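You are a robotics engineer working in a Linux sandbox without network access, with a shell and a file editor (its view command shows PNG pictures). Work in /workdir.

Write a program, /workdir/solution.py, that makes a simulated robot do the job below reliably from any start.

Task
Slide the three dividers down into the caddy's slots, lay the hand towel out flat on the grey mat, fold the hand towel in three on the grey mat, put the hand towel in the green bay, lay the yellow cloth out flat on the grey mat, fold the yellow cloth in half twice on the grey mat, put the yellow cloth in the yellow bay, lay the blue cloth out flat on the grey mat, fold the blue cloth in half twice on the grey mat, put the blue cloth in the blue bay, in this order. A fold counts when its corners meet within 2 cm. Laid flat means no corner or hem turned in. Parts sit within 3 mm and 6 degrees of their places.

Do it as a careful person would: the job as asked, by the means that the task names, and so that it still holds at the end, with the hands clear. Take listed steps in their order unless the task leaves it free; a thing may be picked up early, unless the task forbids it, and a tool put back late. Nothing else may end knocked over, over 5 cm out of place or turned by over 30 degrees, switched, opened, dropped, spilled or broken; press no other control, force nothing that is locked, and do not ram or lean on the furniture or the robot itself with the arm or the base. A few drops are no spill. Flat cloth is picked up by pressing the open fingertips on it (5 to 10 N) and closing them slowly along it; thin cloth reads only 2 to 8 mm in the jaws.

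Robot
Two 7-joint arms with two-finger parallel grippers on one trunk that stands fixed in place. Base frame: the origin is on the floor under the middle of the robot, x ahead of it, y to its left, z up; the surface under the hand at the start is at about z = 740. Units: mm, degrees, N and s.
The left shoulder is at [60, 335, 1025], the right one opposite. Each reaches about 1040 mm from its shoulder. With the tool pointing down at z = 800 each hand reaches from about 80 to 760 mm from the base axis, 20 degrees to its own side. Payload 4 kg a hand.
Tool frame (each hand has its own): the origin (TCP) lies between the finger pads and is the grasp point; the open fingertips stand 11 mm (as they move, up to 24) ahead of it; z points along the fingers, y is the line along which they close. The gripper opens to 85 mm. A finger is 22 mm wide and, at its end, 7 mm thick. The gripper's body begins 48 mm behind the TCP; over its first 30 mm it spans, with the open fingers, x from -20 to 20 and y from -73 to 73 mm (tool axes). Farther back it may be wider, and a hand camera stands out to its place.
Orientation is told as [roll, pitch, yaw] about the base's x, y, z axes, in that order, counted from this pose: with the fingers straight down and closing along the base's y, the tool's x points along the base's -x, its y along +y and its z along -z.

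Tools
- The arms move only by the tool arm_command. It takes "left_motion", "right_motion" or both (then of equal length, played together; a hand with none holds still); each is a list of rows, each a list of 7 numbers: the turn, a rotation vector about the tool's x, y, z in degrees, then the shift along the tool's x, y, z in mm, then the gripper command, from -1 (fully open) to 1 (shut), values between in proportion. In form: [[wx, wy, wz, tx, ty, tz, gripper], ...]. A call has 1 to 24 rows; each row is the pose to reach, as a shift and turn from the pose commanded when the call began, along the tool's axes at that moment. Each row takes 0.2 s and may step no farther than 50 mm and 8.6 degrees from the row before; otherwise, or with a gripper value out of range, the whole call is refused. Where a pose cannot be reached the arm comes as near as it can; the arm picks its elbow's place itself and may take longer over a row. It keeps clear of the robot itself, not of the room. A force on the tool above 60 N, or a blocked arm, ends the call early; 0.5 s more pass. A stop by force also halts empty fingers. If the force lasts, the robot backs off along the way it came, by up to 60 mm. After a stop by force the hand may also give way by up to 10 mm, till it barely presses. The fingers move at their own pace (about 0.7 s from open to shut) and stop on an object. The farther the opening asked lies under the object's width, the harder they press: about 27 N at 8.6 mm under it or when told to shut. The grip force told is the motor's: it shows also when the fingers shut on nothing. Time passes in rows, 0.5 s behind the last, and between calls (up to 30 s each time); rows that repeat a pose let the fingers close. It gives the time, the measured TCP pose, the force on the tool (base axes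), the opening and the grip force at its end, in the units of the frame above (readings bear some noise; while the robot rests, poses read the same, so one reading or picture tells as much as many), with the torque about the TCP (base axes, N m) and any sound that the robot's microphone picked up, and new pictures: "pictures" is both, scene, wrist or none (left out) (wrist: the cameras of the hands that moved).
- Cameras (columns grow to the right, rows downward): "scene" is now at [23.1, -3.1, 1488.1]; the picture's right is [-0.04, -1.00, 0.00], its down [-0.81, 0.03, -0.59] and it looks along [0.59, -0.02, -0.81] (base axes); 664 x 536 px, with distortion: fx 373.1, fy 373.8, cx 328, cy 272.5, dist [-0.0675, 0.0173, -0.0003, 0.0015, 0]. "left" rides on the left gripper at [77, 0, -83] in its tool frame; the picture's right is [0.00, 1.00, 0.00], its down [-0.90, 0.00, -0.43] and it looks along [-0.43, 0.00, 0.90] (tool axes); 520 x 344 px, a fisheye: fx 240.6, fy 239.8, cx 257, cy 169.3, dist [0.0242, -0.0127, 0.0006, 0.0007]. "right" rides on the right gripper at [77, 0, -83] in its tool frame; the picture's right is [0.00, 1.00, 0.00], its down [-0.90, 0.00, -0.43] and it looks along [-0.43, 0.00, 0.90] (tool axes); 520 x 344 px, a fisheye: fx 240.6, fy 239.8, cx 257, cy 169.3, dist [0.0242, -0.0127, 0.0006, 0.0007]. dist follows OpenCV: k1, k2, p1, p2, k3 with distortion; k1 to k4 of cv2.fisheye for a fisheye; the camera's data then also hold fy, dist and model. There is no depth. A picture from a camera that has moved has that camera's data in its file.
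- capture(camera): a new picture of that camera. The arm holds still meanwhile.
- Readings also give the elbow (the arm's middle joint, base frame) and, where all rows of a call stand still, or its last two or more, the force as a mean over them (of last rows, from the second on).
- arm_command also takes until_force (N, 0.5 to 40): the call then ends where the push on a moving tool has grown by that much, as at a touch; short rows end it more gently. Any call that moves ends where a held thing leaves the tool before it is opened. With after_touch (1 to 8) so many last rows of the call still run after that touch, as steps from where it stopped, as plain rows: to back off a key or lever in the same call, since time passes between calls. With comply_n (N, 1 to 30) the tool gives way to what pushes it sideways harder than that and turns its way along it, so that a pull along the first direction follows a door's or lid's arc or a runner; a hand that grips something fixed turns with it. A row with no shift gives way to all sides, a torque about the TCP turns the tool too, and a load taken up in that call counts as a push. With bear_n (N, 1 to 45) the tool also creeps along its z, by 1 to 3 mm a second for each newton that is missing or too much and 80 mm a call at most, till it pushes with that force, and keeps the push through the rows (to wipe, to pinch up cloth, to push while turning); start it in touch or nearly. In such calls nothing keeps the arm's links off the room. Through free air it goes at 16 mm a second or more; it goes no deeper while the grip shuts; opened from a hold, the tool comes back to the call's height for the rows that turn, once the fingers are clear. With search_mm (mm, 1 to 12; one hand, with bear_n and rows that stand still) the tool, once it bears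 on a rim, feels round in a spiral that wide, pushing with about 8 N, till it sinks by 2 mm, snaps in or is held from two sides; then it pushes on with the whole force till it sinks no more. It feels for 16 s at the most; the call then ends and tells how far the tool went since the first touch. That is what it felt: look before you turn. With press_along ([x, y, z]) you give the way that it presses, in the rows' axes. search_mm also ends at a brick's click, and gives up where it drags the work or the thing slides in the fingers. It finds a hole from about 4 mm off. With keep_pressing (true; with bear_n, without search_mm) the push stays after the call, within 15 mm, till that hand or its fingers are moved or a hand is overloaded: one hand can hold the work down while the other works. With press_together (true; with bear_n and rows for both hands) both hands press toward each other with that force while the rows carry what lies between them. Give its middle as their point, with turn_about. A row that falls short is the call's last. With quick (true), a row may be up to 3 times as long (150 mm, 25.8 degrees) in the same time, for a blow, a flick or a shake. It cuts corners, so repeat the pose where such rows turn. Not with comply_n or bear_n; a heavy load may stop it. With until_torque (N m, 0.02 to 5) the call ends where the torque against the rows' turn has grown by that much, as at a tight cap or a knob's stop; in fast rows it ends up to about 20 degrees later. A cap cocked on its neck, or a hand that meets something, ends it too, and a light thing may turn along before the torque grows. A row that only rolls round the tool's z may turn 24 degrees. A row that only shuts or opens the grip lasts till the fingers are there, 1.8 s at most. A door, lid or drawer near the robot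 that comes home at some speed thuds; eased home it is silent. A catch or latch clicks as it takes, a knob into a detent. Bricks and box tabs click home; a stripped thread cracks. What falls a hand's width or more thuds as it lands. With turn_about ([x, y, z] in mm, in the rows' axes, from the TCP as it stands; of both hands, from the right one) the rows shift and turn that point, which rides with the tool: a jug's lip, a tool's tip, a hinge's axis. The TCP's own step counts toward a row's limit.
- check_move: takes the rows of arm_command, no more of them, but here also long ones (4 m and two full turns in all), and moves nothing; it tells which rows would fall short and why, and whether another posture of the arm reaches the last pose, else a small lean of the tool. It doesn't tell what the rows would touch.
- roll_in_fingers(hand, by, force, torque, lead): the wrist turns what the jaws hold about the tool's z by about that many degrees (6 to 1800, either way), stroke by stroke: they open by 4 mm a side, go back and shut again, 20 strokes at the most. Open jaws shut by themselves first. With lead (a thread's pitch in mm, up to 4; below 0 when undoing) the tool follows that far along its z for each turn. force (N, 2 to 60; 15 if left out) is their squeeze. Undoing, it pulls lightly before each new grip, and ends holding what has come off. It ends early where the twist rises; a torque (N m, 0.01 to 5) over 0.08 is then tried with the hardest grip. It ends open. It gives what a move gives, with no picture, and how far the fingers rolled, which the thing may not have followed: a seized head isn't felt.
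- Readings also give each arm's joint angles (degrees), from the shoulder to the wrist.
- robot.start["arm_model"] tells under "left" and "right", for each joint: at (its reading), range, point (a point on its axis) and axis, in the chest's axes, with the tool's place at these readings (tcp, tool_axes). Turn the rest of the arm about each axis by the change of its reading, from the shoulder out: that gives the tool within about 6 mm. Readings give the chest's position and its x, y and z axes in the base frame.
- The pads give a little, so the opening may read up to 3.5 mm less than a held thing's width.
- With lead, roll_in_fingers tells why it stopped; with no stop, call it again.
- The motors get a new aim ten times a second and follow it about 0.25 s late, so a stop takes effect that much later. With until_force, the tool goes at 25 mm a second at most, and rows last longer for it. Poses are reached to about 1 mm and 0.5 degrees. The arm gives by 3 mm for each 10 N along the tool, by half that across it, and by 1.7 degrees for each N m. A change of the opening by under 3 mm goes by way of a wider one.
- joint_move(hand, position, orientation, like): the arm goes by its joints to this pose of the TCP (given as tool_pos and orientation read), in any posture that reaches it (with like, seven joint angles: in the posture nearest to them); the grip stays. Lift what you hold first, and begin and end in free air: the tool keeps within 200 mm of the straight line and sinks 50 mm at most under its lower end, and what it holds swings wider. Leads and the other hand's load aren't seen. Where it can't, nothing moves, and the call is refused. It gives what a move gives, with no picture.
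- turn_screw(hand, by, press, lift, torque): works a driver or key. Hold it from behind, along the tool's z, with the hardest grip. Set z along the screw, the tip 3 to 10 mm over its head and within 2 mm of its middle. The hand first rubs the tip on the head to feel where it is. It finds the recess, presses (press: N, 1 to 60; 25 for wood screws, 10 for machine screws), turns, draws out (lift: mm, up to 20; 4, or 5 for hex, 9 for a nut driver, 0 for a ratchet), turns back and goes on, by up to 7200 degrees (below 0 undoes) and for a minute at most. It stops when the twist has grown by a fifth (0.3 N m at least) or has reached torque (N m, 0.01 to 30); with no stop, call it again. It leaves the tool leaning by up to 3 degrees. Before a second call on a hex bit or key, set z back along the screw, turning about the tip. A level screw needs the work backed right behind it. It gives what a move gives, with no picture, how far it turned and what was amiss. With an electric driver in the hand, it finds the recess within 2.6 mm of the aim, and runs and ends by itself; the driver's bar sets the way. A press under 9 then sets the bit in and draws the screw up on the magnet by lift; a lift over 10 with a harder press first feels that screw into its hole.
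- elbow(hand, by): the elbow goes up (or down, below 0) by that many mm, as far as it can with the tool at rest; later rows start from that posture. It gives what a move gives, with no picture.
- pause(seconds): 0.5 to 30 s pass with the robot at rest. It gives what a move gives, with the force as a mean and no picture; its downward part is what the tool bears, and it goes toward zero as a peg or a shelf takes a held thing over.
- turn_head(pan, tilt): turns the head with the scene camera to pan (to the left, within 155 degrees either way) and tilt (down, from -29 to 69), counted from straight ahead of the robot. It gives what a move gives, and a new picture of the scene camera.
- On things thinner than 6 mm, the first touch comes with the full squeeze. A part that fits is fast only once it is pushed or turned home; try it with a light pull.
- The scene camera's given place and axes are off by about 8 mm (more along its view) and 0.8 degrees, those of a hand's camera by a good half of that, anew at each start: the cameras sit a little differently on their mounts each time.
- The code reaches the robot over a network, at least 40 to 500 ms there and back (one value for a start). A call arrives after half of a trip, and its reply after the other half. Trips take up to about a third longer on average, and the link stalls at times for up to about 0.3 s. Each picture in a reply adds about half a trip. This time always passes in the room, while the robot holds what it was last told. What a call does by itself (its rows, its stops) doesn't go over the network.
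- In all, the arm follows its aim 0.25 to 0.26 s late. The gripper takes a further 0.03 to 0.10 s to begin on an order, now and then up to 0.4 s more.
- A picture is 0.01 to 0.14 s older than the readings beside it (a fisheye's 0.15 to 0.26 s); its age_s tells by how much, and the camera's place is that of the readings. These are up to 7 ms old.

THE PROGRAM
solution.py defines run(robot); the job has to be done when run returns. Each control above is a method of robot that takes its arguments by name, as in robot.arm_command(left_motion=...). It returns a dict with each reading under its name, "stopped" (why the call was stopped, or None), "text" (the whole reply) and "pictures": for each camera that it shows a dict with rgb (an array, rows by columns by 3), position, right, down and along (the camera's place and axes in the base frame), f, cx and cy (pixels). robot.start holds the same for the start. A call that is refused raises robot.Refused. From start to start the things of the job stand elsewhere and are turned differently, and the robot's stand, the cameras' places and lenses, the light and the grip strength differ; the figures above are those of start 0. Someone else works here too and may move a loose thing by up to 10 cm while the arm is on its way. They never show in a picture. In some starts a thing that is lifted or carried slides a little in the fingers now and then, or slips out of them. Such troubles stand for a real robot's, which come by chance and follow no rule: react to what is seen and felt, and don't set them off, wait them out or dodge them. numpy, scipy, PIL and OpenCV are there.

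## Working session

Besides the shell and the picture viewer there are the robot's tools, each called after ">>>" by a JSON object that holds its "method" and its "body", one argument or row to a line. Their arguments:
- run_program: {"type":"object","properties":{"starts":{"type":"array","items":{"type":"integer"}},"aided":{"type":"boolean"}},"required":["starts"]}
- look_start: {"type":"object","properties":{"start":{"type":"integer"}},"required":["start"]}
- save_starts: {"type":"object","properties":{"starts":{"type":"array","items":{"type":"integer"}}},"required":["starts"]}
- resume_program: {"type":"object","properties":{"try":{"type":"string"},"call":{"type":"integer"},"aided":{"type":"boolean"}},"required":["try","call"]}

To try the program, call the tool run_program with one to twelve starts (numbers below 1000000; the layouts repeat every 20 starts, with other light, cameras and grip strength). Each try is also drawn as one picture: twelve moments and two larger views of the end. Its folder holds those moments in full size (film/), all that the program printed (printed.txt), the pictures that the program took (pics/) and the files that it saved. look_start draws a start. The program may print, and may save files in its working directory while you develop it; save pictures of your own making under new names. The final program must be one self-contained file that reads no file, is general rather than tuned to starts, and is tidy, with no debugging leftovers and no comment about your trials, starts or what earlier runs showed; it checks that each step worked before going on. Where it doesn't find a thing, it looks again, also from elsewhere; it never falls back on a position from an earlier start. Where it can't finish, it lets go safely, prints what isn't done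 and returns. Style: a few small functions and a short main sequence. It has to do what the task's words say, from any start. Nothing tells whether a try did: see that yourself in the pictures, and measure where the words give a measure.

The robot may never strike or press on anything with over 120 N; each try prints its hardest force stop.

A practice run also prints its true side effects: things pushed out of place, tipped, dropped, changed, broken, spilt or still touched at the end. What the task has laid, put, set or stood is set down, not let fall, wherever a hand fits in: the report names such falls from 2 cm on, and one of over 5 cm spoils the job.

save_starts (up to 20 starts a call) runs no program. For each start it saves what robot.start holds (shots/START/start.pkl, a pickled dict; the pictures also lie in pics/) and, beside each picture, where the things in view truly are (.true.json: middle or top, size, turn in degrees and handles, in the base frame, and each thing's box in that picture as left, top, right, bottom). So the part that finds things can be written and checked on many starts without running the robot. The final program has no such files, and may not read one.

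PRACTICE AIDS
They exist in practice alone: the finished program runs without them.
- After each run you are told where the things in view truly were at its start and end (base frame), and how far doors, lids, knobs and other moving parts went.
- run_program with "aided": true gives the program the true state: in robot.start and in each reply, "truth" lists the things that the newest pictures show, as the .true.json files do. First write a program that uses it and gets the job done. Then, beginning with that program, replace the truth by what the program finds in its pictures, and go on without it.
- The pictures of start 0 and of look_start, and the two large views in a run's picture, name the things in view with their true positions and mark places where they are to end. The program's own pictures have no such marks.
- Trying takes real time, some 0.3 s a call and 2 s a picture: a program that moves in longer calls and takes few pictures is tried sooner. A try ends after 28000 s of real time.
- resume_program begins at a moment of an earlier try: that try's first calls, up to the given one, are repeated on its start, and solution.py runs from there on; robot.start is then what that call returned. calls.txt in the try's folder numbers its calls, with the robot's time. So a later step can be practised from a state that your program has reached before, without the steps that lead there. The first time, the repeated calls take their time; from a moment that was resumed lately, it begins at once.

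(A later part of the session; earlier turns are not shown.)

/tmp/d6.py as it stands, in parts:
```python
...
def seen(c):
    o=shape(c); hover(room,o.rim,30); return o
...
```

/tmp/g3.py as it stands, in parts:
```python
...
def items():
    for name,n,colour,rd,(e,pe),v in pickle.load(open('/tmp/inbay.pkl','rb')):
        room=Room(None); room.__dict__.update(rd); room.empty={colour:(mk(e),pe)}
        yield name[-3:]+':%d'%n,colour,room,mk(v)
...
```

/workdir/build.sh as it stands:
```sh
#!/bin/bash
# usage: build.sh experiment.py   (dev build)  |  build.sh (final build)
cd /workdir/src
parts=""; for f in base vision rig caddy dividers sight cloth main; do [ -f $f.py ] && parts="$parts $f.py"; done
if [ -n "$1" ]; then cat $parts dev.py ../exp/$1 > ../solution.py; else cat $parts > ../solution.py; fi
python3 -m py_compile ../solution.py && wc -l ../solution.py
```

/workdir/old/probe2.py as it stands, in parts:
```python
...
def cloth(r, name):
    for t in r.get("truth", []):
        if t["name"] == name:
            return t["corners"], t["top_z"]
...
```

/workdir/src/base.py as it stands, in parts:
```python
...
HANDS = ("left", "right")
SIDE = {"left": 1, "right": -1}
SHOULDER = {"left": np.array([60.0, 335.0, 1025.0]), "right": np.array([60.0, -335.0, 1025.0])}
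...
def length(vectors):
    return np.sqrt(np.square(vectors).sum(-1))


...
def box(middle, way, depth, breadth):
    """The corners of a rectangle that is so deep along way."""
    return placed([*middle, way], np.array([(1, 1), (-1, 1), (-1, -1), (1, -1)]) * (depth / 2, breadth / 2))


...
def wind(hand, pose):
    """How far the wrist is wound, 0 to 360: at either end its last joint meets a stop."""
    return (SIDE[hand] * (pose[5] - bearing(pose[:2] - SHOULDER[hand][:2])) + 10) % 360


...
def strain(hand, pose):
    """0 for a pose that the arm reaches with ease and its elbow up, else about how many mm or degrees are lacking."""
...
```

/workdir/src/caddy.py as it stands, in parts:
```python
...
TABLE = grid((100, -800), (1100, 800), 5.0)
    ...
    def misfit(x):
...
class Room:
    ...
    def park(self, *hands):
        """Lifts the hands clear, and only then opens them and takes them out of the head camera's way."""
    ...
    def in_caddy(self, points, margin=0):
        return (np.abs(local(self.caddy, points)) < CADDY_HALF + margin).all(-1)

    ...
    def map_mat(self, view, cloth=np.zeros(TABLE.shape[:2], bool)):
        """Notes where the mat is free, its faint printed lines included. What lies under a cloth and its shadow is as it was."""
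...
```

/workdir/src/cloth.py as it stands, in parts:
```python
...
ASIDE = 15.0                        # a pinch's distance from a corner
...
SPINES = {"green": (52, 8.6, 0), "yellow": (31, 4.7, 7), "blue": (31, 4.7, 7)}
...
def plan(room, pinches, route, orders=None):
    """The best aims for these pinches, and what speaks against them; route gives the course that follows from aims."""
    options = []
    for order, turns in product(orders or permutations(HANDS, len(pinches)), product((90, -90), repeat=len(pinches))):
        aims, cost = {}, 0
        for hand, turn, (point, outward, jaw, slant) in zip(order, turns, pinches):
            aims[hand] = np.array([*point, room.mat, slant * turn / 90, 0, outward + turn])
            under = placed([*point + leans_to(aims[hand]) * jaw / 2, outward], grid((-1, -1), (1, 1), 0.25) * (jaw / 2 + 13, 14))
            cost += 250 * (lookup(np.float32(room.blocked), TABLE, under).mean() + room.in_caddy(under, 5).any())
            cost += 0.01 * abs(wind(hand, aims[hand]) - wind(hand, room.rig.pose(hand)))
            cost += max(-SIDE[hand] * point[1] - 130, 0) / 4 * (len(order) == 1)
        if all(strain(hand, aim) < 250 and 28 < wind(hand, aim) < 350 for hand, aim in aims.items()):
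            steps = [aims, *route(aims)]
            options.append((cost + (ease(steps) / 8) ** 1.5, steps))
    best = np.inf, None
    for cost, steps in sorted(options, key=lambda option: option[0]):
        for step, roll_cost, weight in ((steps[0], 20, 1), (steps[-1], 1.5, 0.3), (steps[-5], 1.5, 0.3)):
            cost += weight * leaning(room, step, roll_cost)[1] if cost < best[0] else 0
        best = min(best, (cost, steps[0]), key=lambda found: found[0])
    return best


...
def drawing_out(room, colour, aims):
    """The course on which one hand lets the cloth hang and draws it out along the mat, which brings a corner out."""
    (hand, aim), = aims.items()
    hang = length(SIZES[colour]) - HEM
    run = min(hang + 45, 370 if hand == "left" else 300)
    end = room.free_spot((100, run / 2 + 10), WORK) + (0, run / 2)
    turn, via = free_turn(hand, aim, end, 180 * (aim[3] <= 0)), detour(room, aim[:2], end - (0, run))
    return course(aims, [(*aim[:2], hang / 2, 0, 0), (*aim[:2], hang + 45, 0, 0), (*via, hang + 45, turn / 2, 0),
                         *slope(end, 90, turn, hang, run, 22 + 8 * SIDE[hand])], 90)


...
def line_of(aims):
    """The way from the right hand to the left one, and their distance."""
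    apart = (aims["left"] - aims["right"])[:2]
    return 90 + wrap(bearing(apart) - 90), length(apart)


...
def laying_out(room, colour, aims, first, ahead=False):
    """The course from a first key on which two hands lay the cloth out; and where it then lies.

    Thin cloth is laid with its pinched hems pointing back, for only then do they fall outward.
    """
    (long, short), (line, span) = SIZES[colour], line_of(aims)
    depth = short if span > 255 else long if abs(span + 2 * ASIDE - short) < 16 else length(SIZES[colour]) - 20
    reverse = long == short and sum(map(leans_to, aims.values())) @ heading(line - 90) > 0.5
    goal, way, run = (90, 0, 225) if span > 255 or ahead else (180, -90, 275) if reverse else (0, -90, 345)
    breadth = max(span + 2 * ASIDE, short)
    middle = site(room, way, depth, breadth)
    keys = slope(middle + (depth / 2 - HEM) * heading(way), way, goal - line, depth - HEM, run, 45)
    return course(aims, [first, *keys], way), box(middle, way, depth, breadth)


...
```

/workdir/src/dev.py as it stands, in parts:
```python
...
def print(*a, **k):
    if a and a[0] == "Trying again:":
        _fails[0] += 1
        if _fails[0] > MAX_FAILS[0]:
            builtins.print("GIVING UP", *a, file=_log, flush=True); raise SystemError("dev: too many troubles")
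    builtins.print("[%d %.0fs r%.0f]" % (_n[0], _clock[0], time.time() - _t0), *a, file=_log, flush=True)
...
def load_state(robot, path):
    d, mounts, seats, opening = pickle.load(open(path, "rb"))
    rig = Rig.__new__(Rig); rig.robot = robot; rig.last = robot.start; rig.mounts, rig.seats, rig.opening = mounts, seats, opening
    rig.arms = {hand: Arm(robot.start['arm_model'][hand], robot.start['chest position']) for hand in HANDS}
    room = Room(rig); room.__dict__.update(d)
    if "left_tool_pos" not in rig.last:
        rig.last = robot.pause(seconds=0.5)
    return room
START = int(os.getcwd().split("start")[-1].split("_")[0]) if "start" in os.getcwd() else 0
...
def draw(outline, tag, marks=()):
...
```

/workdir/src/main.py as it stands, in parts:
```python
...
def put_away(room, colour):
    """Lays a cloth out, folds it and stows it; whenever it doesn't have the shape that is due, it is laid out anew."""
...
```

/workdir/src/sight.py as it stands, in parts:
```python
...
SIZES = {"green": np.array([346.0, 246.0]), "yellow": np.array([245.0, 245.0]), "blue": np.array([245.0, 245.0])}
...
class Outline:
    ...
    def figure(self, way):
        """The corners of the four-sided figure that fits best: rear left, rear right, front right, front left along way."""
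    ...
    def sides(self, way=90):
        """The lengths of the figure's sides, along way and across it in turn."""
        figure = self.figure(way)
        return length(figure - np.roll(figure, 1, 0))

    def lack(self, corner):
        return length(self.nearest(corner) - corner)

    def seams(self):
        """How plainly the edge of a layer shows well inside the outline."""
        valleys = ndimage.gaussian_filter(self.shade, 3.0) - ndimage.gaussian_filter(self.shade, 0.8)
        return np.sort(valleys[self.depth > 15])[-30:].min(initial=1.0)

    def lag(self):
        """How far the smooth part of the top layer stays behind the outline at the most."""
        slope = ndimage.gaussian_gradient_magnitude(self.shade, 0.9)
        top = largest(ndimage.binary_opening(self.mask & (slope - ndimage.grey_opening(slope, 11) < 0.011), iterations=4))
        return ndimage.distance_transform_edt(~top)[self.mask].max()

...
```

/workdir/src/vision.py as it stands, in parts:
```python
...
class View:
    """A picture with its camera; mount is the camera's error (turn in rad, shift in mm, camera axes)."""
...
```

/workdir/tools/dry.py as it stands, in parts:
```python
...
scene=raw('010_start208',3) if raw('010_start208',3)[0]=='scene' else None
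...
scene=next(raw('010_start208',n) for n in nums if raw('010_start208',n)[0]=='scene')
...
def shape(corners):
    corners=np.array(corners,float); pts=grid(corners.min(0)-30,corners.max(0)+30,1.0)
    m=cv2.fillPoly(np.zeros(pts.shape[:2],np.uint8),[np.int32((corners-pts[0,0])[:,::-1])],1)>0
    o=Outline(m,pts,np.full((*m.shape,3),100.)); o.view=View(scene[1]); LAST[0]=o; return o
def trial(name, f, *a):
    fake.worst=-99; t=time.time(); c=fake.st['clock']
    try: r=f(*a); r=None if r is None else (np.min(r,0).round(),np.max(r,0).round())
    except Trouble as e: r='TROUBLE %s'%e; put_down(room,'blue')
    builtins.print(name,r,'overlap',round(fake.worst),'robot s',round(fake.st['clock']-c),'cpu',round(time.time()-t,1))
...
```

```bash
cd /workdir && python3 - <<'EOF'
def sub(f,a,b):
    s=open(f).read(); assert s.count(a)==1,(f,a,s.count(a)); open(f,'w').write(s.replace(a,b))
sub('src/cloth.py','''        if all(strain(hand, aim) < 250 and 28 < wind(hand, aim) < 350 for hand, aim in aims.items()):
''','''        crossed = len(aims) == 2 and abs(line_of(aims)[0] - 90) > 122
        if not crossed and all(strain(hand, aim) < 250 and 28 < wind(hand, aim) < 350 for hand, aim in aims.items()):
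''')
EOF
cat > exp/e12.py <<'EOF'
CAP = [1500]
class TimeUp(Exception): pass
_view_cloth = view_cloth
def view_cloth(room, colour, rim=None, lowest=320):
    if time.time() - _t0 > 3150 or time.time() - _t0 > 3000 and not TAG[0].startswith(("F", "S")): raise TimeUp
    o = _view_cloth(room, colour, rim, lowest)
    print("SEEN", colour, "after", TAG[0], o.sides(), "misfit", round(o.misfit(), 1), "share", round(o.area / SIZES[colour].prod(), 3), "at", o.middle.round(),
          "seams %.3f" % o.seams(), "lag %.0f" % o.lag(), "lacks", [round(o.lack(c)) for c in o.figure(90)])
    TAG[0] = "-"
    return o
_is_stowed = is_stowed
def is_stowed(room, colour, slack):
    ok = _is_stowed(room, colour, slack); print("STOWED" if ok else "NOT-STOWED", colour); TAG[0] = "-"
    return ok and colour == ORDER[0]
ORDER = ["yellow", "blue"][::1 if START % 2 else -1]
TURN = {"F": START // 2, "S": START // 4}
FORCE = [None]
_pinch3 = pinch
def pinch(room, aims, jaw, force=10, steepest=0):
    return _pinch3(room, aims, jaw, FORCE[0] if steepest else force, steepest)
_fih = fold_in_half
def fold_again(room, colour, outline):
    TURN["F"] += 1
    name, jaw, force = [("a", 80, 17), ("b", 70, 23)][TURN["F"] % 2]
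    TAG[0] = "F2" + name
    return _fih(room, colour, outline, 7, jaw, force)
_stow = stow
def stow(room, colour, outline):
    TURN["S"] += 1
    name, SPINES[colour], FORCE[0] = [("a", (33, 3.4, 7), 13), ("b", (36, 4.0, 7), 16)][TURN["S"] % 2]
    TAG[0] = "SR" + name
    return _stow(room, colour, outline)
def tagged(name, tag):
    f = globals()[name]
    def g(room, colour, outline, *a, **k):
        if TAG[0] == "-" or tag == "fetch":
            TAG[0] = tag(colour, outline) if callable(tag) else tag
            if tag == "R s": draw(outline, "R")
        return f(room, colour, outline, *a, **k)
    globals()[name] = g
tagged("fold_in_half", "F1"); tagged("unfold", "U"); tagged("fold_in_three", "F3"); tagged("fetch", "fetch"); tagged("smooth_corner", "R s")
tagged("spread", lambda c, o: "sp A" if o.area / SIZES[c].prod() > 0.86 and o.misfit() < 30 else "spread")
def dev(robot):
    room = load_state(robot, "/workdir/runs/023_start%d/state_survey.pkl" % START)
    room.park(*HANDS); room.chance = np.random.default_rng(START)
    try:
        for colour in ORDER: put_away(room, colour)
    except TimeUp: print("time up")
EOF
./build.sh e12.py; cat > /tmp/d12.py <<'EOF'
exec(open('/tmp/d6.py').read().split('for dx,turn')[0])
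room.caddy=np.array([442,-165,0],float); room.map_mat(View(scene[1])); room.blocked[(TABLE[...,0]<600)&(TABLE[...,0]>255)&(TABLE[...,1]>-60)&(TABLE[...,1]<500)]=False; room.blocked|=room.in_caddy(TABLE,3)
trial('U half',unfold,room,'blue',seen(box((405,190),7,245,122)))
trial('U quarter',unfold,room,'blue',seen(box((405,175),3,126,126)))
for _ in range(2):
    trial('F2',fold_again,room,'blue',seen(box((405,190),7,245,122)))
    trial('stow',stow,room,'blue',seen(box((405,175),7,122,122)))
trial('fetch towel',fetch,room,'green',shape(box((531,-220),0,110,150)))
trial('fetch yellow',fetch,room,'yellow',shape(box((366,-255),0,120,120)))
room.let_go=np.array([405,110.])
for k in range(4): trial('towel tuck',spread,room,'green',seen(box((405,220),1,244,292+4*k))); room.let_go=np.array([405,110.])
for k in range(4): trial('thin tuck',spread,room,'blue',seen(box((405,175),1,240,200+2*k))); room.let_go=np.array([405,110.])
EOF
python3 tools/dry.py /tmp/d12.py 2>&1 | cut -c1-200; grep "DRY\|CLASH" /tmp/dry_start208/log.txt | cut -c1-160; python3 /tmp/g4.py yb | cut -c1-100 | grep -v True;  python3 /tmp/g4.py g | grep -c True
```

```text
2018 ../solution.py
     pinch [('l', [509.0, 219.0, 0.0, -173.0], -28), ('r', [296.0, 194.0, 0.0, 7.0], 106)]
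     end   [('l', [513.0, 126.0, 778.0, -29.0, -0.0, -180.0], -53), ('r', [297.0, 126.0, 778.0, 30.0, 0.0, 0.0], 115)]
U half (array([260.,  82.]), array([550., 372.])) overlap -12 robot s 27 cpu 0.6
   route -7 33 34 conn conn [[385.0, 219.0, 827.0, 0.0, -11.0, -87.0], [390.0, 121.0, 827.0, 0.0, -11.0, -267.0]] drift [[-3.0, -10.0, 1.0], [-27.0, 26.0, -1.0]] end -7
     pinch [('l', [385.0, 219.0, -11.0, -87.0], -68), ('r', [390.0, 121.0, -11.0, 93.0], -114)]
     end   [('l', [549.0, 394.0, 778.0, -27.0, 1.0, -90.0], -77), ('r', [545.0, 292.0, 775.0, 16.0, -40.0, 90.0], -105)]
U quarter (array([303., 205.]), array([593., 495.])) overlap -7 robot s 28 cpu 0.9
   route -7 33 34 conn conn [[400.0, 233.0, 823.0, 0.0, -12.0, -83.0], [411.0, 139.0, 823.0, 0.0, -12.0, -263.0]] drift [[-4.0, -33.0, -1.0], [-138.0, 151.0, -107.0]] end -7
     pinch [('l', [400.0, 233.0, -12.0, -83.0], -58), ('r', [411.0, 139.0, -12.0, 97.0], -119)]
     end   [('l', [437.0, 211.0, 777.0, -29.0, -14.0, -83.0], -75), ('r', [448.0, 118.0, 777.0, 29.0, -14.0, 97.0], -111)]
F2 (array([337.,  92.]), array([473., 228.])) overlap -7 robot s 29 cpu 0.7
   route -7 0 34 conn conn [[447.0, 252.0, 875.0, -29.0, -14.0, -83.0], [470.0, 111.0, 870.0, 28.0, -13.0, 104.0]] drift [[0.0, -53.0, -4.0], [6.0, -7.0, 5.0]] end -229
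     pinch [('r', [436.0, 178.0, 0.0, -83.0], 43)]
     end   [('r', [413.0, -75.0, 783.0, -28.0, 0.0, -90.0], 55)]
stow None overlap -99 robot s 39 cpu 0.4
   route -7 33 34 conn conn [[400.0, 233.0, 820.0, 0.0, -12.0, 277.0], [411.0, 139.0, 820.0, 0.0, -12.0, -263.0]] drift [[-6.0, -134.0, -28.0], [-20.0, 20.0, 1.0]] end -7
     pinch [('l', [400.0, 233.0, -12.0, -83.0], -69), ('r', [411.0, 139.0, -12.0, 97.0], -112)]
     end   [('l', [432.0, 211.0, 777.0, -29.0, -14.0, -83.0], -81), ('r', [443.0, 117.0, 777.0, 29.0, -14.0, 97.0], -107)]
F2 (array([337.,  92.]), array([473., 228.])) overlap -7 robot s 29 cpu 1.0
   route -7 0 34 conn conn [[443.0, 251.0, 875.0, -29.0, -14.0, -83.0], [465.0, 110.0, 870.0, 28.0, -13.0, 104.0]] drift [[-1.0, -23.0, 0.0], [-1.0, 3.0, 5.0]] end -229
     pinch [('r', [439.0, 179.0, 0.0, -83.0], 43)]
     end   [('r', [416.0, -75.0, 783.0, -28.0, 0.0, -90.0], 55)]
stow None overlap -99 robot s 37 cpu 0.4
     pinch [('r', [529.0, -195.0, 0.0, -90.0], 58)]
     end   [('r', [400.0, 330.0, 780.0, -0.0, 13.0, -180.0], -71)]
fetch towel (array([315., -45.]), array([495., 380.])) overlap -58 robot s 24 cpu 0.4
     pinch [('r', [330.0, -259.0, 0.0, 135.0], -60)]
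     end   [('r', [400.0, 330.0, 780.0, -0.0, 13.0, -180.0], -73)]
fetch yellow (array([315.,  34.]), array([495., 380.])) overlap -58 robot s 24 cpu 0.4
   route -3 11 13 f2 wr [[482.0, 353.0, 862.0, 3.0, 3.0, -178.0], [305.0, 300.0, 837.0, -2.0, 5.0, 0.0]] drift [[6.0, -52.0, -4.0], [59.0, -25.0, -3.0]] end -3
     pinch [('l', [508.0, 320.0, 4.0, -177.0], 26), ('r', [301.0, 314.0, 6.0, 3.0], 107)]
   clash 7 step 5 of 13 f3 wr [ 488.  359.  895.    0.   -1. -148.] [321. 258. 895.  -4.   2.  30.] drift [array([ 11., -88., -12.]), array([ 72., -26., -12.])] drift0 [50, 51]
     end   [('l', [512.0, 130.0, 778.0, -30.0, -3.0, -180.0], -30), ('r', [298.0, 130.0, 777.0, 32.0, -3.0, -0.0], 112)]
towel tuck (array([282.,  92.]), array([528., 438.])) overlap 7 robot s 30 cpu 0.8
   route -1 11 13 f2 wr [[482.0, 355.0, 862.0, 3.0, 3.0, -178.0], [304.0, 305.0, 834.0, -2.0, 5.0, 3.0]] drift [[14.0, -89.0, -13.0], [53.0, -23.0, 1.0]] end -4
     pinch [('l', [508.0, 322.0, 4.0, -177.0], 20), ('r', [301.0, 316.0, 5.0, 3.0], 107)]
     end   [('l', [510.0, 130.0, 778.0, -30.0, 2.0, -180.0], -38), ('r', [299.0, 130.0, 777.0, 32.0, -1.0, -0.0], 110)]
towel tuck (array([282.,  92.]), array([528., 438.])) overlap 0 robot s 32 cpu 0.8
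   route -2 11 13 f2 wr [[479.0, 356.0, 862.0, 3.0, 3.0, -179.0], [306.0, 307.0, 834.0, -2.0, 5.0, 1.0]] drift [[11.0, -75.0, -9.0], [56.0, -23.0, -1.0]] end -3
     pinch [('l', [504.0, 323.0, 3.0, -179.0], 24), ('r', [303.0, 318.0, 5.0, 1.0], 105)]
     end   [('l', [506.0, 131.0, 778.0, -29.0, 4.0, -180.0], -37), ('r', [302.0, 130.0, 777.0, 32.0, -2.0, 0.0], 108)]
towel tuck (array([282.,  92.]), array([528., 438.])) overlap -1 robot s 32 cpu 0.8
   route -1 11 13 f2 wr [[479.0, 358.0, 862.0, 3.0, 3.0, -179.0], [306.0, 309.0, 834.0, -2.0, 5.0, 1.0]] drift [[14.0, -85.0, -12.0], [57.0, -23.0, -2.0]] end -3
     pinch [('l', [504.0, 325.0, 4.0, -179.0], 23), ('r', [302.0, 320.0, 5.0, 1.0], 105)]
     end   [('l', [507.0, 130.0, 778.0, -30.0, 0.0, -180.0], -36), ('r', [301.0, 130.0, 777.0, 32.0, -5.0, 0.0], 105)]
towel tuck (array([282.,  92.]), array([528., 438.])) overlap -1 robot s 32 cpu 0.8
     pinch [('l', [508.0, 229.0, 1.0, -177.0], 8), ('r', [303.0, 224.0, 3.0, 3.0], 103)]
     end   [('l', [509.0, 126.0, 778.0, -29.0, -4.0, -180.0], -27), ('r', [300.0, 126.0, 778.0, 30.0, -5.0, 0.0], 120)]
thin tuck (array([282.,  87.]), array([528., 332.])) overlap -3 robot s 35 cpu 0.9
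     pinch [('l', [508.0, 230.0, 1.0, -177.0], 6), ('r', [303.0, 225.0, 3.0, 3.0], 102)]
   clash 17 step 24 of 25 f5 f3 [ 503.  127.  778.  -26.   15. -180.] [298. 126. 777.  30. -10.   0.] drift [array([-79., -91., -26.]), array([ 38., -24.,   0.])] drift0 [57, 63]
     end   [('l', [494.0, 313.0, 774.0, -45.0, 0.0, -90.0], -74), ('r', [481.0, 97.0, 778.0, 27.0, 0.0, 21.0], 168)]
thin tuck (array([282.,  88.]), array([528., 332.])) overlap -10 robot s 31 cpu 1.0
     pinch [('l', [508.0, 231.0, 1.0, -177.0], -12), ('r', [303.0, 226.0, 3.0, 3.0], 106)]
     end   [('l', [508.0, 126.0, 778.0, -29.0, -0.0, -180.0], -46), ('r', [302.0, 126.0, 778.0, 30.0, 0.0, 0.0], 115)]
thin tuck (array([282.,  87.]), array([528., 332.])) overlap -8 robot s 30 cpu 0.8
     pinch [('l', [508.0, 232.0, 1.0, -177.0], -2), ('r', [303.0, 227.0, 3.0, 3.0], 104)]
     end   [('l', [508.0, 126.0, 778.0, -29.0, 0.0, -180.0], -39), ('r', [302.0, 126.0, 778.0, 30.0, -0.0, 0.0], 118)]
thin tuck (array([282.,  87.]), array([528., 332.])) overlap -2 robot s 33 cpu 0.8
[27 67s r2] DRY limit right [570. 292. 865.  16. -40.  90.] [  36.   85.    3.    2.  -45.   86. -121.] 16
[28 69s r2] DRY limit right [564. 277. 868.  16. -39.  97.] [  35.   88.    3.    2.  -45.   94. -119.] 74
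[28 69s r2] DRY limit right [558. 263. 870.  15. -38. 104.] [  34.   90.    4.    2.  -46.  103. -119.] 114
[28 69s r2] DRY limit right [553. 248. 873.  15. -37. 111.] [  34.   93.    5.    2.  -48.  111. -119.] 148
[28 69s r2] DRY limit right [547. 234. 876.  14. -35. 117.] [  33.   96.    6.    2.  -51.  117. -121.] 176
[28 69s r2] DRY limit right [541. 219. 879.  14. -34. 124.] [  33.   96.    9.    2.  -52.  117. -117.] 183
[28 69s r2] DRY limit right [535. 205. 882.  14. -33. 131.] [  33.   96.   12.    2.  -54.  117. -113.] 178
[28 69s r2] DRY limit right [530. 190. 885.  13. -32. 138.] [  32.   95.   15.    2.  -55.  117. -107.] 171
[28 69s r2] DRY limit right [524. 176. 888.  13. -31. 145.] [  32.   93.   20.    2.  -56.  117. -100.] 159
[28 69s r2] DRY limit right [518. 161. 891.  12. -30. 152.] [ 32.  91.  24.   2. -57. 117. -91.] 144
[28 69s r2] DRY limit right [513. 147. 893.  12. -29. 159.] [ 33.  89.  29.   2. -58. 117. -82.] 125
[28 69s r2] DRY limit right [507. 132. 896.  11. -27. 165.] [ 34.  86.  33.   2. -58. 117. -71.] 103
[28 69s r2] DRY limit right [501. 118. 899.  11. -26. 172.] [ 36.  83.  38.   2. -57. 117. -60.] 80
[28 69s r2] DRY limit right [496. 103. 902.  10. -25. 179.] [ 38.  80.  42.   2. -56. 117. -49.] 60
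[28 69s r2] DRY limit right [ 490.   89.  905.   10.  -24. -174.] [ 41.  77.  46.   2. -53. 117. -38.] 50
[28 69s r2] DRY limit right [ 484.   74.  908.    9.  -23. -167.] [ 44.  74.  48.   6. -50. 117. -26.] 55
[93 254s r6] DRY limit right [400. 352. 850.  -0.  13. 180.] [ 68.  82.  -2.   2.  14.  96. -66.] 44
[93 254s r6] DRY limit right [400. 355. 870.  -0.  13. 180.] [ 68.  82.  -1.   2.  13. 101. -65.] 81
[94 256s r6] DRY limit right [394. 308. 867.  -0.  12. 177.] [ 66.  65.  -2.  32.  14.  80. -73.] 64
[103 278s r6] DRY limit right [ 400.  352.  850.   -0.   13. -180.] [ 69.  82.  -8.   2.  20.  96. -66.] 46
[103 278s r6] DRY limit right [ 400.  355.  870.   -0.   13. -180.] [ 69.  83.  -7.   2.  20. 101. -64.] 84
[106 287s r6] DRY limit right [300. 343. 827.  -3.   6.   3.] [ 72.  86. -35.   2.  32. 108. 117.] 46
[106 287s r6] DRY limit right [300. 343. 827.  -3.   6.   3.] [ 71.  86. -35.   2.  32. 108. 117.] 87
[107 291s r6] DRY limit right [300. 343. 807.  -3.   6.   3.] [ 71.  86. -35.   2.  32. 105. 116.] 72
[107 291s r6] DRY limit right [300. 343. 788.  -3.   6.   3.] [ 70.  87. -35.   2.  31. 103. 116.] 58
[108 292s r6] DRY limit right [300. 343. 783.  -3.   6.   3.] [ 70.  87. -35.   2.  31. 102. 115.] 54
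[108 292s r6] DRY limit right [300. 343. 778.  -3.   6.   3.] [ 70.  88. -35.   2.  31. 101. 115.] 51
[108 292s r6] DRY limit right [300. 343. 773.  -3.   6.   3.] [ 70.  88. -35.   2.  31. 101. 115.] 49
[108 292s r6] DRY limit right [300. 343. 768.  -3.   6.   3.] [ 70.  88. -35.   2.  31. 100. 115.] 46
[108 292s r6] DRY limit right [300. 343. 763.  -3.   6.   3.] [ 70.  89. -35.   2.  31. 100. 115.] 44
[109 294s r6] DRY limit right [300. 343. 763.  -3.   6.   3.] [ 70.  88. -35.   2.  31. 100. 115.] 44
[109 294s r6] DRY limit right [300. 343. 763.  -3.   6.   3.] [ 70.  88. -35.   2.  31. 100. 115.] 44
[109 294s r6] DRY limit right [300. 343. 763.  -3.   6.   3.] [ 70.  88. -35.   2.  31. 100. 115.] 44
[109 294s r6] DRY limit right [300. 343. 763.  -3.   6.   3.] [ 70.  88. -35.   2.  31. 100. 115.] 44
[110 296s r6] DRY limit right [300. 341. 763.  -3.   6.   3.] [ 69.  88. -35.   2.  31.  99. 114.] 30
[110 296s r6] DRY limit right [300. 338. 763.  -3.   6.   3.] [ 69.  87. -35.   2.  31.  98. 114.] 14
[120 320s r7] DRY limit right [300. 345. 827.  -2.   5.   3.] [ 72.  86. -34.   2.  31. 107. 117.] 46
[120 320s r7] DRY limit right [300. 345. 827.  -2.   5.   3.] [ 71.  86. -34.   2.  31. 108. 117.] 88
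[122 326s r7] DRY limit right [300. 345. 807.  -2.   5.   3.] [ 71.  87. -34.   2.  31. 105. 116.] 74
[122 326s r7] DRY limit right [300. 345. 788.  -2.   5.   3.] [ 70.  87. -34.   2.  31. 103. 116.] 60
[123 327s r7] DRY limit right [300. 345. 783.  -2.   5.   3.] [ 70.  88. -34.   2.  30. 102. 115.] 56
[123 327s r7] DRY limit right [300. 345. 778.  -2.   5.   3.] [ 70.  88. -34.   2.  30. 101. 115.] 53
[123 327s r7] DRY limit right [300. 345. 773.  -2.   5.   3.] [ 70.  88. -34.   2.  30. 101. 115.] 51
[123 327s r7] DRY limit right [300. 345. 768.  -2.   5.   3.] [ 70.  88. -34.   2.  30. 100. 115.] 48
[123 327s r7] DRY limit right [300. 345. 763.  -2.   5.   3.] [ 70.  89. -34.   2.  30. 100. 115.] 46
[124 329s r7] DRY limit right [300. 345. 763.  -2.   5.   3.] [ 70.  89. -34.   2.  30. 100. 115.] 46
[124 329s r7] DRY limit right [300. 345. 763.  -2.   5.   3.] [ 70.  89. -34.   2.  30. 100. 115.] 46
[124 329s r7] DRY limit right [300. 345. 763.  -2.   5.   3.] [ 70.  89. -34.   2.  30. 100. 115.] 46
[124 329s r7] DRY limit right [300. 345. 763.  -2.   5.   3.] [ 70.  89. -34.   2.  30. 100. 115.] 46
[125 330s r7] DRY limit right [300. 343. 763.  -2.   5.   3.] [ 69.  88. -34.   2.  30.  98. 114.] 32
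[125 330s r7] DRY limit right [300. 340. 763.  -2.   5.   3.] [ 69.  87. -34.   2.  30.  97. 114.] 16
[135 355s r8] DRY limit right [302. 347. 827.  -2.   5.   1.] [ 72.  86. -36.   2.  34. 107. 116.] 48
[135 355s r8] DRY limit right [302. 347. 827.  -2.   5.   1.] [ 72.  86. -36.   2.  34. 108. 116.] 90
[137 361s r8] DRY limit right [302. 347. 807.  -2.   5.   1.] [ 71.  87. -36.   2.  33. 105. 115.] 77
[137 361s r8] DRY limit right [302. 347. 788.  -2.   5.   1.] [ 71.  87. -36.   2.  33. 102. 115.] 63
[138 362s r8] DRY limit right [302. 347. 783.  -2.   5.   1.] [ 70.  88. -36.   2.  33. 102. 114.] 59
[138 362s r8] DRY limit right [302. 347. 778.  -2.   5.   1.] [ 70.  88. -36.   2.  33. 101. 114.] 56
[138 362s r8] DRY limit right [302. 347. 773.  -2.   5.   1.] [ 70.  88. -36.   2.  33. 100. 114.] 54
[138 362s r8] DRY limit right [302. 347. 768.  -2.   5.   1.] [ 70.  88. -36.   2.  33. 100. 114.] 51
[138 362s r8] DRY limit right [302. 347. 763.  -2.   5.   1.] [ 70.  89. -36.   2.  33.  99. 114.] 49
[139 364s r8] DRY limit right [302. 347. 763.  -2.   5.   1.] [ 70.  89. -36.   2.  33.  99. 114.] 49
[139 364s r8] DRY limit right [302. 347. 763.  -2.   5.   1.] [ 70.  89. -36.   2.  33.  99. 114.] 49
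[139 364s r8] DRY limit right [302. 347. 763.  -2.   5.   1.] [ 70.  89. -36.   2.  33.  99. 114.] 49
[139 364s r8] DRY limit right [302. 347. 763.  -2.   5.   1.] [ 70.  89. -36.   2.  33.  99. 114.] 49
[140 365s r8] DRY limit right [302. 345. 763.  -2.   5.   1.] [ 70.  88. -36.   2.  33.  98. 113.] 35
[140 365s r8] DRY limit right [302. 342. 763.  -2.   5.   1.] [ 69.  87. -36.   2.  32.  97. 112.] 19
[150 390s r9] DRY limit right [302. 349. 827.  -2.   5.   1.] [ 72.  86. -37.   2.  35. 106. 116.] 49
[150 390s r9] DRY limit right [302. 349. 827.  -2.   5.   1.] [ 72.  86. -37.   2.  35. 108. 117.] 92
[152 395s r9] DRY limit right [302. 349. 807.  -2.   5.   1.] [ 71.  87. -37.   2.  35. 105. 116.] 78
[152 395s r9] DRY limit right [302. 349. 788.  -2.   5.   1.] [ 71.  88. -37.   2.  34. 102. 115.] 65
[153 397s r9] DRY limit right [302. 349. 783.  -2.   5.   1.] [ 71.  88. -37.   2.  34. 101. 114.] 61
[153 397s r9] DRY limit right [302. 349. 778.  -2.   5.   1.] [ 71.  88. -37.   2.  34. 101. 114.] 58
[153 397s r9] DRY limit right [302. 349. 773.  -2.   5.   1.] [ 70.  88. -37.   2.  34. 100. 114.] 55
[153 397s r9] DRY limit right [302. 349. 768.  -2.   5.   1.] [ 70.  89. -37.   2.  34. 100. 114.] 53
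[153 397s r9] DRY limit right [302. 349. 763.  -2.   5.   1.] [ 70.  89. -37.   2.  34.  99. 114.] 51
[154 398s r9] DRY limit right [302. 349. 763.  -2.   5.   1.] [ 70.  89. -37.   2.  34.  99. 114.] 51
[154 398s r9] DRY limit right [302. 349. 763.  -2.   5.   1.] [ 70.  89. -37.   2.  34.  99. 114.] 51
[154 398s r9] DRY limit right [302. 349. 763.  -2.   5.   1.] [ 70.  89. -37.   2.  34.  99. 114.] 51
[154 398s r9] DRY limit right [302. 349. 763.  -2.   5.   1.] [ 70.  89. -37.   2.  34.  99. 114.] 51
[155 400s r9] DRY limit right [302. 347. 763.  -2.   5.   1.] [ 70.  88. -37.   2.  34.  98. 113.] 37
[155 400s r9] DRY limit right [302. 344. 763.  -2.   5.   1.] [ 69.  87. -37.   2.  34.  97. 113.] 21
[193 485s r12] DRY limit right [399.  96. 848.  33.   0.  27.] [  9.  50. -41.  93.  -4.  38. 173.] 0
[193 485s r12] DRY limit right [427.  94. 823.  37.   0.  25.] [  5.  57. -43.  91.  -3.  36. 175.] 0
[193 485s r12] DRY limit right [454.  96. 801.  32.   0.  23.] [ 10.  57. -38.  87.  -1.  37. 172.] 0
606:438 yellow [126.3 118.1 115.8 121.4] misfit 11.0 seams 0.018 lag 19 False
606:564 yellow [163.9  30.2 117.8 140.4] misfit 47.8 seams 0.026 lag 14 False
606:586 yellow [120.3 118.  112.3 117.6] misfit 5.7 seams 0.042 lag 23 False
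606:600 yellow [119.6 120.2 113.  117. ] misfit 5.0 seams 0.044 lag 22 False
606:622 yellow [120.9 119.5 114.5 117.7] misfit 4.2 seams 0.045 lag 22 False
606:636 yellow [119.  120.4 115.3 117.7] misfit 4.6 seams 0.045 lag 22 False
606:658 yellow [120.1 124.4 114.  119.7] misfit 3.6 seams 0.048 lag 28 False
606:672 yellow [121.9 123.2 112.9 119.5] misfit 2.8 seams 0.044 lag 27 False
606:686 yellow [121.7 124.  112.9 120.5] misfit 3.1 seams 0.053 lag 28 False
606:1198 None
607:864 None
608:322 None
610:368 None
612:435 blue [126.7 110.9 101.8 130.3] misfit 12.4 seams 0.117 lag 13 False
614:487 yellow [113.1 127.1 123.5 121.6] misfit 12.8 seams 0.011 lag 7 False
615:623 yellow [119.  134.4 122.  114.5] misfit 16.6 seams 0.010 lag 17 False
616:413 None
616:684 blue [115.9 135.1 125.3 123.3] misfit 24.3 seams 0.036 lag 31 False
12
```

```bash
cd /workdir && python3 - <<'EOF'
def sub(f,a,b):
    s=open(f).read(); assert s.count(a)==1,(f,a,s.count(a)); open(f,'w').write(s.replace(a,b))
c='src/cloth.py'
sub(c,'370 if hand == "left" else 300','370 if hand == "left" else 325')
sub(c,'22 + 8 * SIDE[hand])','30)')
sub(c,'''            cost += max(-SIDE[hand] * point[1] - 130, 0) / 4 * (len(order) == 1)
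''','''            cost += max((-SIDE[hand] * point[1] - 130) / 4 if len(order) == 1 else length(point - SHOULDER[hand][:2]) - 675, 0)
''')
sub(c,'''    breadth = max(span + 2 * ASIDE, short)
''','''    depth, breadth = depth if way else min(depth, 270), max(span + 2 * ASIDE, short)
''')
EOF
python3 - <<'EOF'
import re,glob,ast,numpy as np
D=[]
for f in glob.glob('/workdir/runs/023_start*/log.txt'):
    for l in open(f):
        m=re.search(r'PINCH (.*?) (\{.*)',l)
        if m:
            p=ast.literal_eval(m[2])
            if len(p)==2:
                d=max(np.hypot(v[0][0]-60,v[0][1]-(335 if h=='left' else -335)) for h,v in p.items())
                if d>670: D.append((round(d),m[1]))
print(sorted(D))
EOF
grep -h "right_motion" runs/023_start61[0-2]/spy.txt | grep -v left_motion | grep -o "(\[[0-9.]*, [23][0-9][0-9]\.[0-9], 7[0-9.]*\], \[[^]]*\].*\])" | cut -c1-150 | head -5
```

```text
[(670, 'spread'), (670, 'spread'), (670, 'spread'), (671, 'spread'), (671, 'spread'), (671, 'spread'), (671, 'spread'), (672, 'spread'), (672, 'spread'), (672, 'spread'), (673, 'spread'), (674, 'spread'), (674, 'spread'), (674, 'spread'), (674, 'spread'), (674, 'spread'), (674, 'spread'), (675, 'sp A'), (675, 'spread'), (675, 'spread'), (675, 'spread'), (675, 'spread'), (676, 'spread'), (676, 'spread'), (677, 'spread'), (677, 'spread'), (678, 'spread'), (678, 'spread'), (679, 'spread'), (680, 'spread'), (680, 'spread'), (680, 'spread'), (681, 'spread'), (681, 'spread'), (682, 'spread'), (682, 'spread'), (682, 'spread'), (682, 'spread'), (683, 'sp A'), (683, 'spread'), (684, 'spread'), (684, 'spread'), (684, 'spread'), (685, 'spread'), (686, 'spread'), (687, 'spread'), (687, 'spread'), (687, 'spread'), (688, 'spread'), (688, 'spread'), (689, 'spread'), (692, 'spread'), (692, 'spread'),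 (692, 'spread'), (692, 'spread'), (692, 'spread'), (692, 'spread'), (692, 'spread'), (693, 'spread'), (693, 'spread'), (694, 'spread'), (695, 'spread'), (696, 'spread'), (698, 'spread'), (699, 'spread'), (701, 'spread'), (702, 'spread'), (702, 'spread'), (704, 'spread'), (707, 'spread'), (708, 'spread'), (709, 'spread'), (709, 'spread'), (709, 'spread'), (710, 'spread'), (712, 'spread'), (716, 'spread'), (716, 'spread'), (720, 'F1'), (722, 'spread'), (722, 'spread'), (728, 'spread'), (730, 'spread'), (730, 'spread'), (731, 'spread'), (732, 'spread'), (742, 'spread'), (743, 'spread'), (743, 'spread'), (744, 'spread'), (750, 'spread'), (752, 'spread'), (774, 'spread'), (775, 'spread'), (775, 'spread'), (776, 'spread'), (776, 'spread'), (776, 'spread'), (776, 'spread'), (777, 'spread'), (777, 'spread'), (777, 'spread'), (778, 'spread')]
([393.1, 380.1, 776.5], [4.8, -24.9, 0.0], [0.4, 0.1, 1.6], 2.5, 43.9, [75.4, 75.7, 10.0, 27.8, 14.0, 65.5, 102.6])
([393.4, 380.0, 776.9], [4.8, -24.9, 0.0], [0.4, -0.5, -0.2], 30.3, 0.1, [75.4, 75.6, 10.0, 27.8, 14.0, 65.5, 102.6])
([439.1, 200.2, 765.9], [-5.1, -0.1, -83.8], [-0.5, -0.6, 0.0], 39.5, 0.1, [43.4, 68.4, -28.1, 47.4, 23.4, 72.0, 32.6])
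([440.0, 200.5, 764.2], [-4.8, 0.0, -83.9], [-0.6, -3.6, 9.2], 40.0, 2.1, [43.4, 68.4, -28.0, 47.6, 23.5, 71.6, 32.4])
([443.9, 206.6, 790.0], [-4.7, -0.3, -85.5], [-0.1, 0.1, 0.4], 39.4, 0.1, [46.2, 66.7, -21.1, 43.8, 16.4, 74.9, 34.2])
```

```bash
cd /workdir && wc -l src/*.py && grep -n "675" src/cloth.py && cat exp/e12.py
```

```text
   146 src/base.py
   252 src/caddy.py
   468 src/cloth.py
   113 src/dev.py
   326 src/dividers.py
    96 src/main.py
   229 src/rig.py
   213 src/sight.py
   127 src/vision.py
  1970 total
107:            cost += max((-SIDE[hand] * point[1] - 130) / 4 if len(order) == 1 else length(point - SHOULDER[hand][:2]) - 675, 0)
CAP = [1500]
class TimeUp(Exception): pass
_view_cloth = view_cloth
def view_cloth(room, colour, rim=None, lowest=320):
    if time.time() - _t0 > 3150 or time.time() - _t0 > 3000 and not TAG[0].startswith(("F", "S")): raise TimeUp
    o = _view_cloth(room, colour, rim, lowest)
    print("SEEN", colour, "after", TAG[0], o.sides(), "misfit", round(o.misfit(), 1), "share", round(o.area / SIZES[colour].prod(), 3), "at", o.middle.round(),
          "seams %.3f" % o.seams(), "lag %.0f" % o.lag(), "lacks", [round(o.lack(c)) for c in o.figure(90)])
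    TAG[0] = "-"
    return o
_is_stowed = is_stowed
def is_stowed(room, colour, slack):
    ok = _is_stowed(room, colour, slack); print("STOWED" if ok else "NOT-STOWED", colour); TAG[0] = "-"
    return ok and colour == ORDER[0]
ORDER = ["yellow", "blue"][::1 if START % 2 else -1]
TURN = {"F": START // 2, "S": START // 4}
FORCE = [None]
_pinch3 = pinch
def pinch(room, aims, jaw, force=10, steepest=0):
    return _pinch3(room, aims, jaw, FORCE[0] if steepest else force, steepest)
_fih = fold_in_half
def fold_again(room, colour, outline):
    TURN["F"] += 1
    name, jaw, force = [("a", 80, 17), ("b", 70, 23)][TURN["F"] % 2]
    TAG[0] = "F2" + name
    return _fih(room, colour, outline, 7, jaw, force)
_stow = stow
def stow(room, colour, outline):
    TURN["S"] += 1
    name, SPINES[colour], FORCE[0] = [("a", (33, 3.4, 7), 13), ("b", (36, 4.0, 7), 16)][TURN["S"] % 2]
    TAG[0] = "SR" + name
    return _stow(room, colour, outline)
def tagged(name, tag):
    f = globals()[name]
    def g(room, colour, outline, *a, **k):
        if TAG[0] == "-" or tag == "fetch":
            TAG[0] = tag(colour, outline) if callable(tag) else tag
            if tag == "R s": draw(outline, "R")
        return f(room, colour, outline, *a, **k)
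    globals()[name] = g
tagged("fold_in_half", "F1"); tagged("unfold", "U"); tagged("fold_in_three", "F3"); tagged("fetch", "fetch"); tagged("smooth_corner", "R s")
tagged("spread", lambda c, o: "sp A" if o.area / SIZES[c].prod() > 0.86 and o.misfit() < 30 else "spread")
def dev(robot):
    room = load_state(robot, "/workdir/runs/023_start%d/state_survey.pkl" % START)
    room.park(*HANDS); room.chance = np.random.default_rng(START)
    try:
        for colour in ORDER: put_away(room, colour)
    except TimeUp: print("time up")
```

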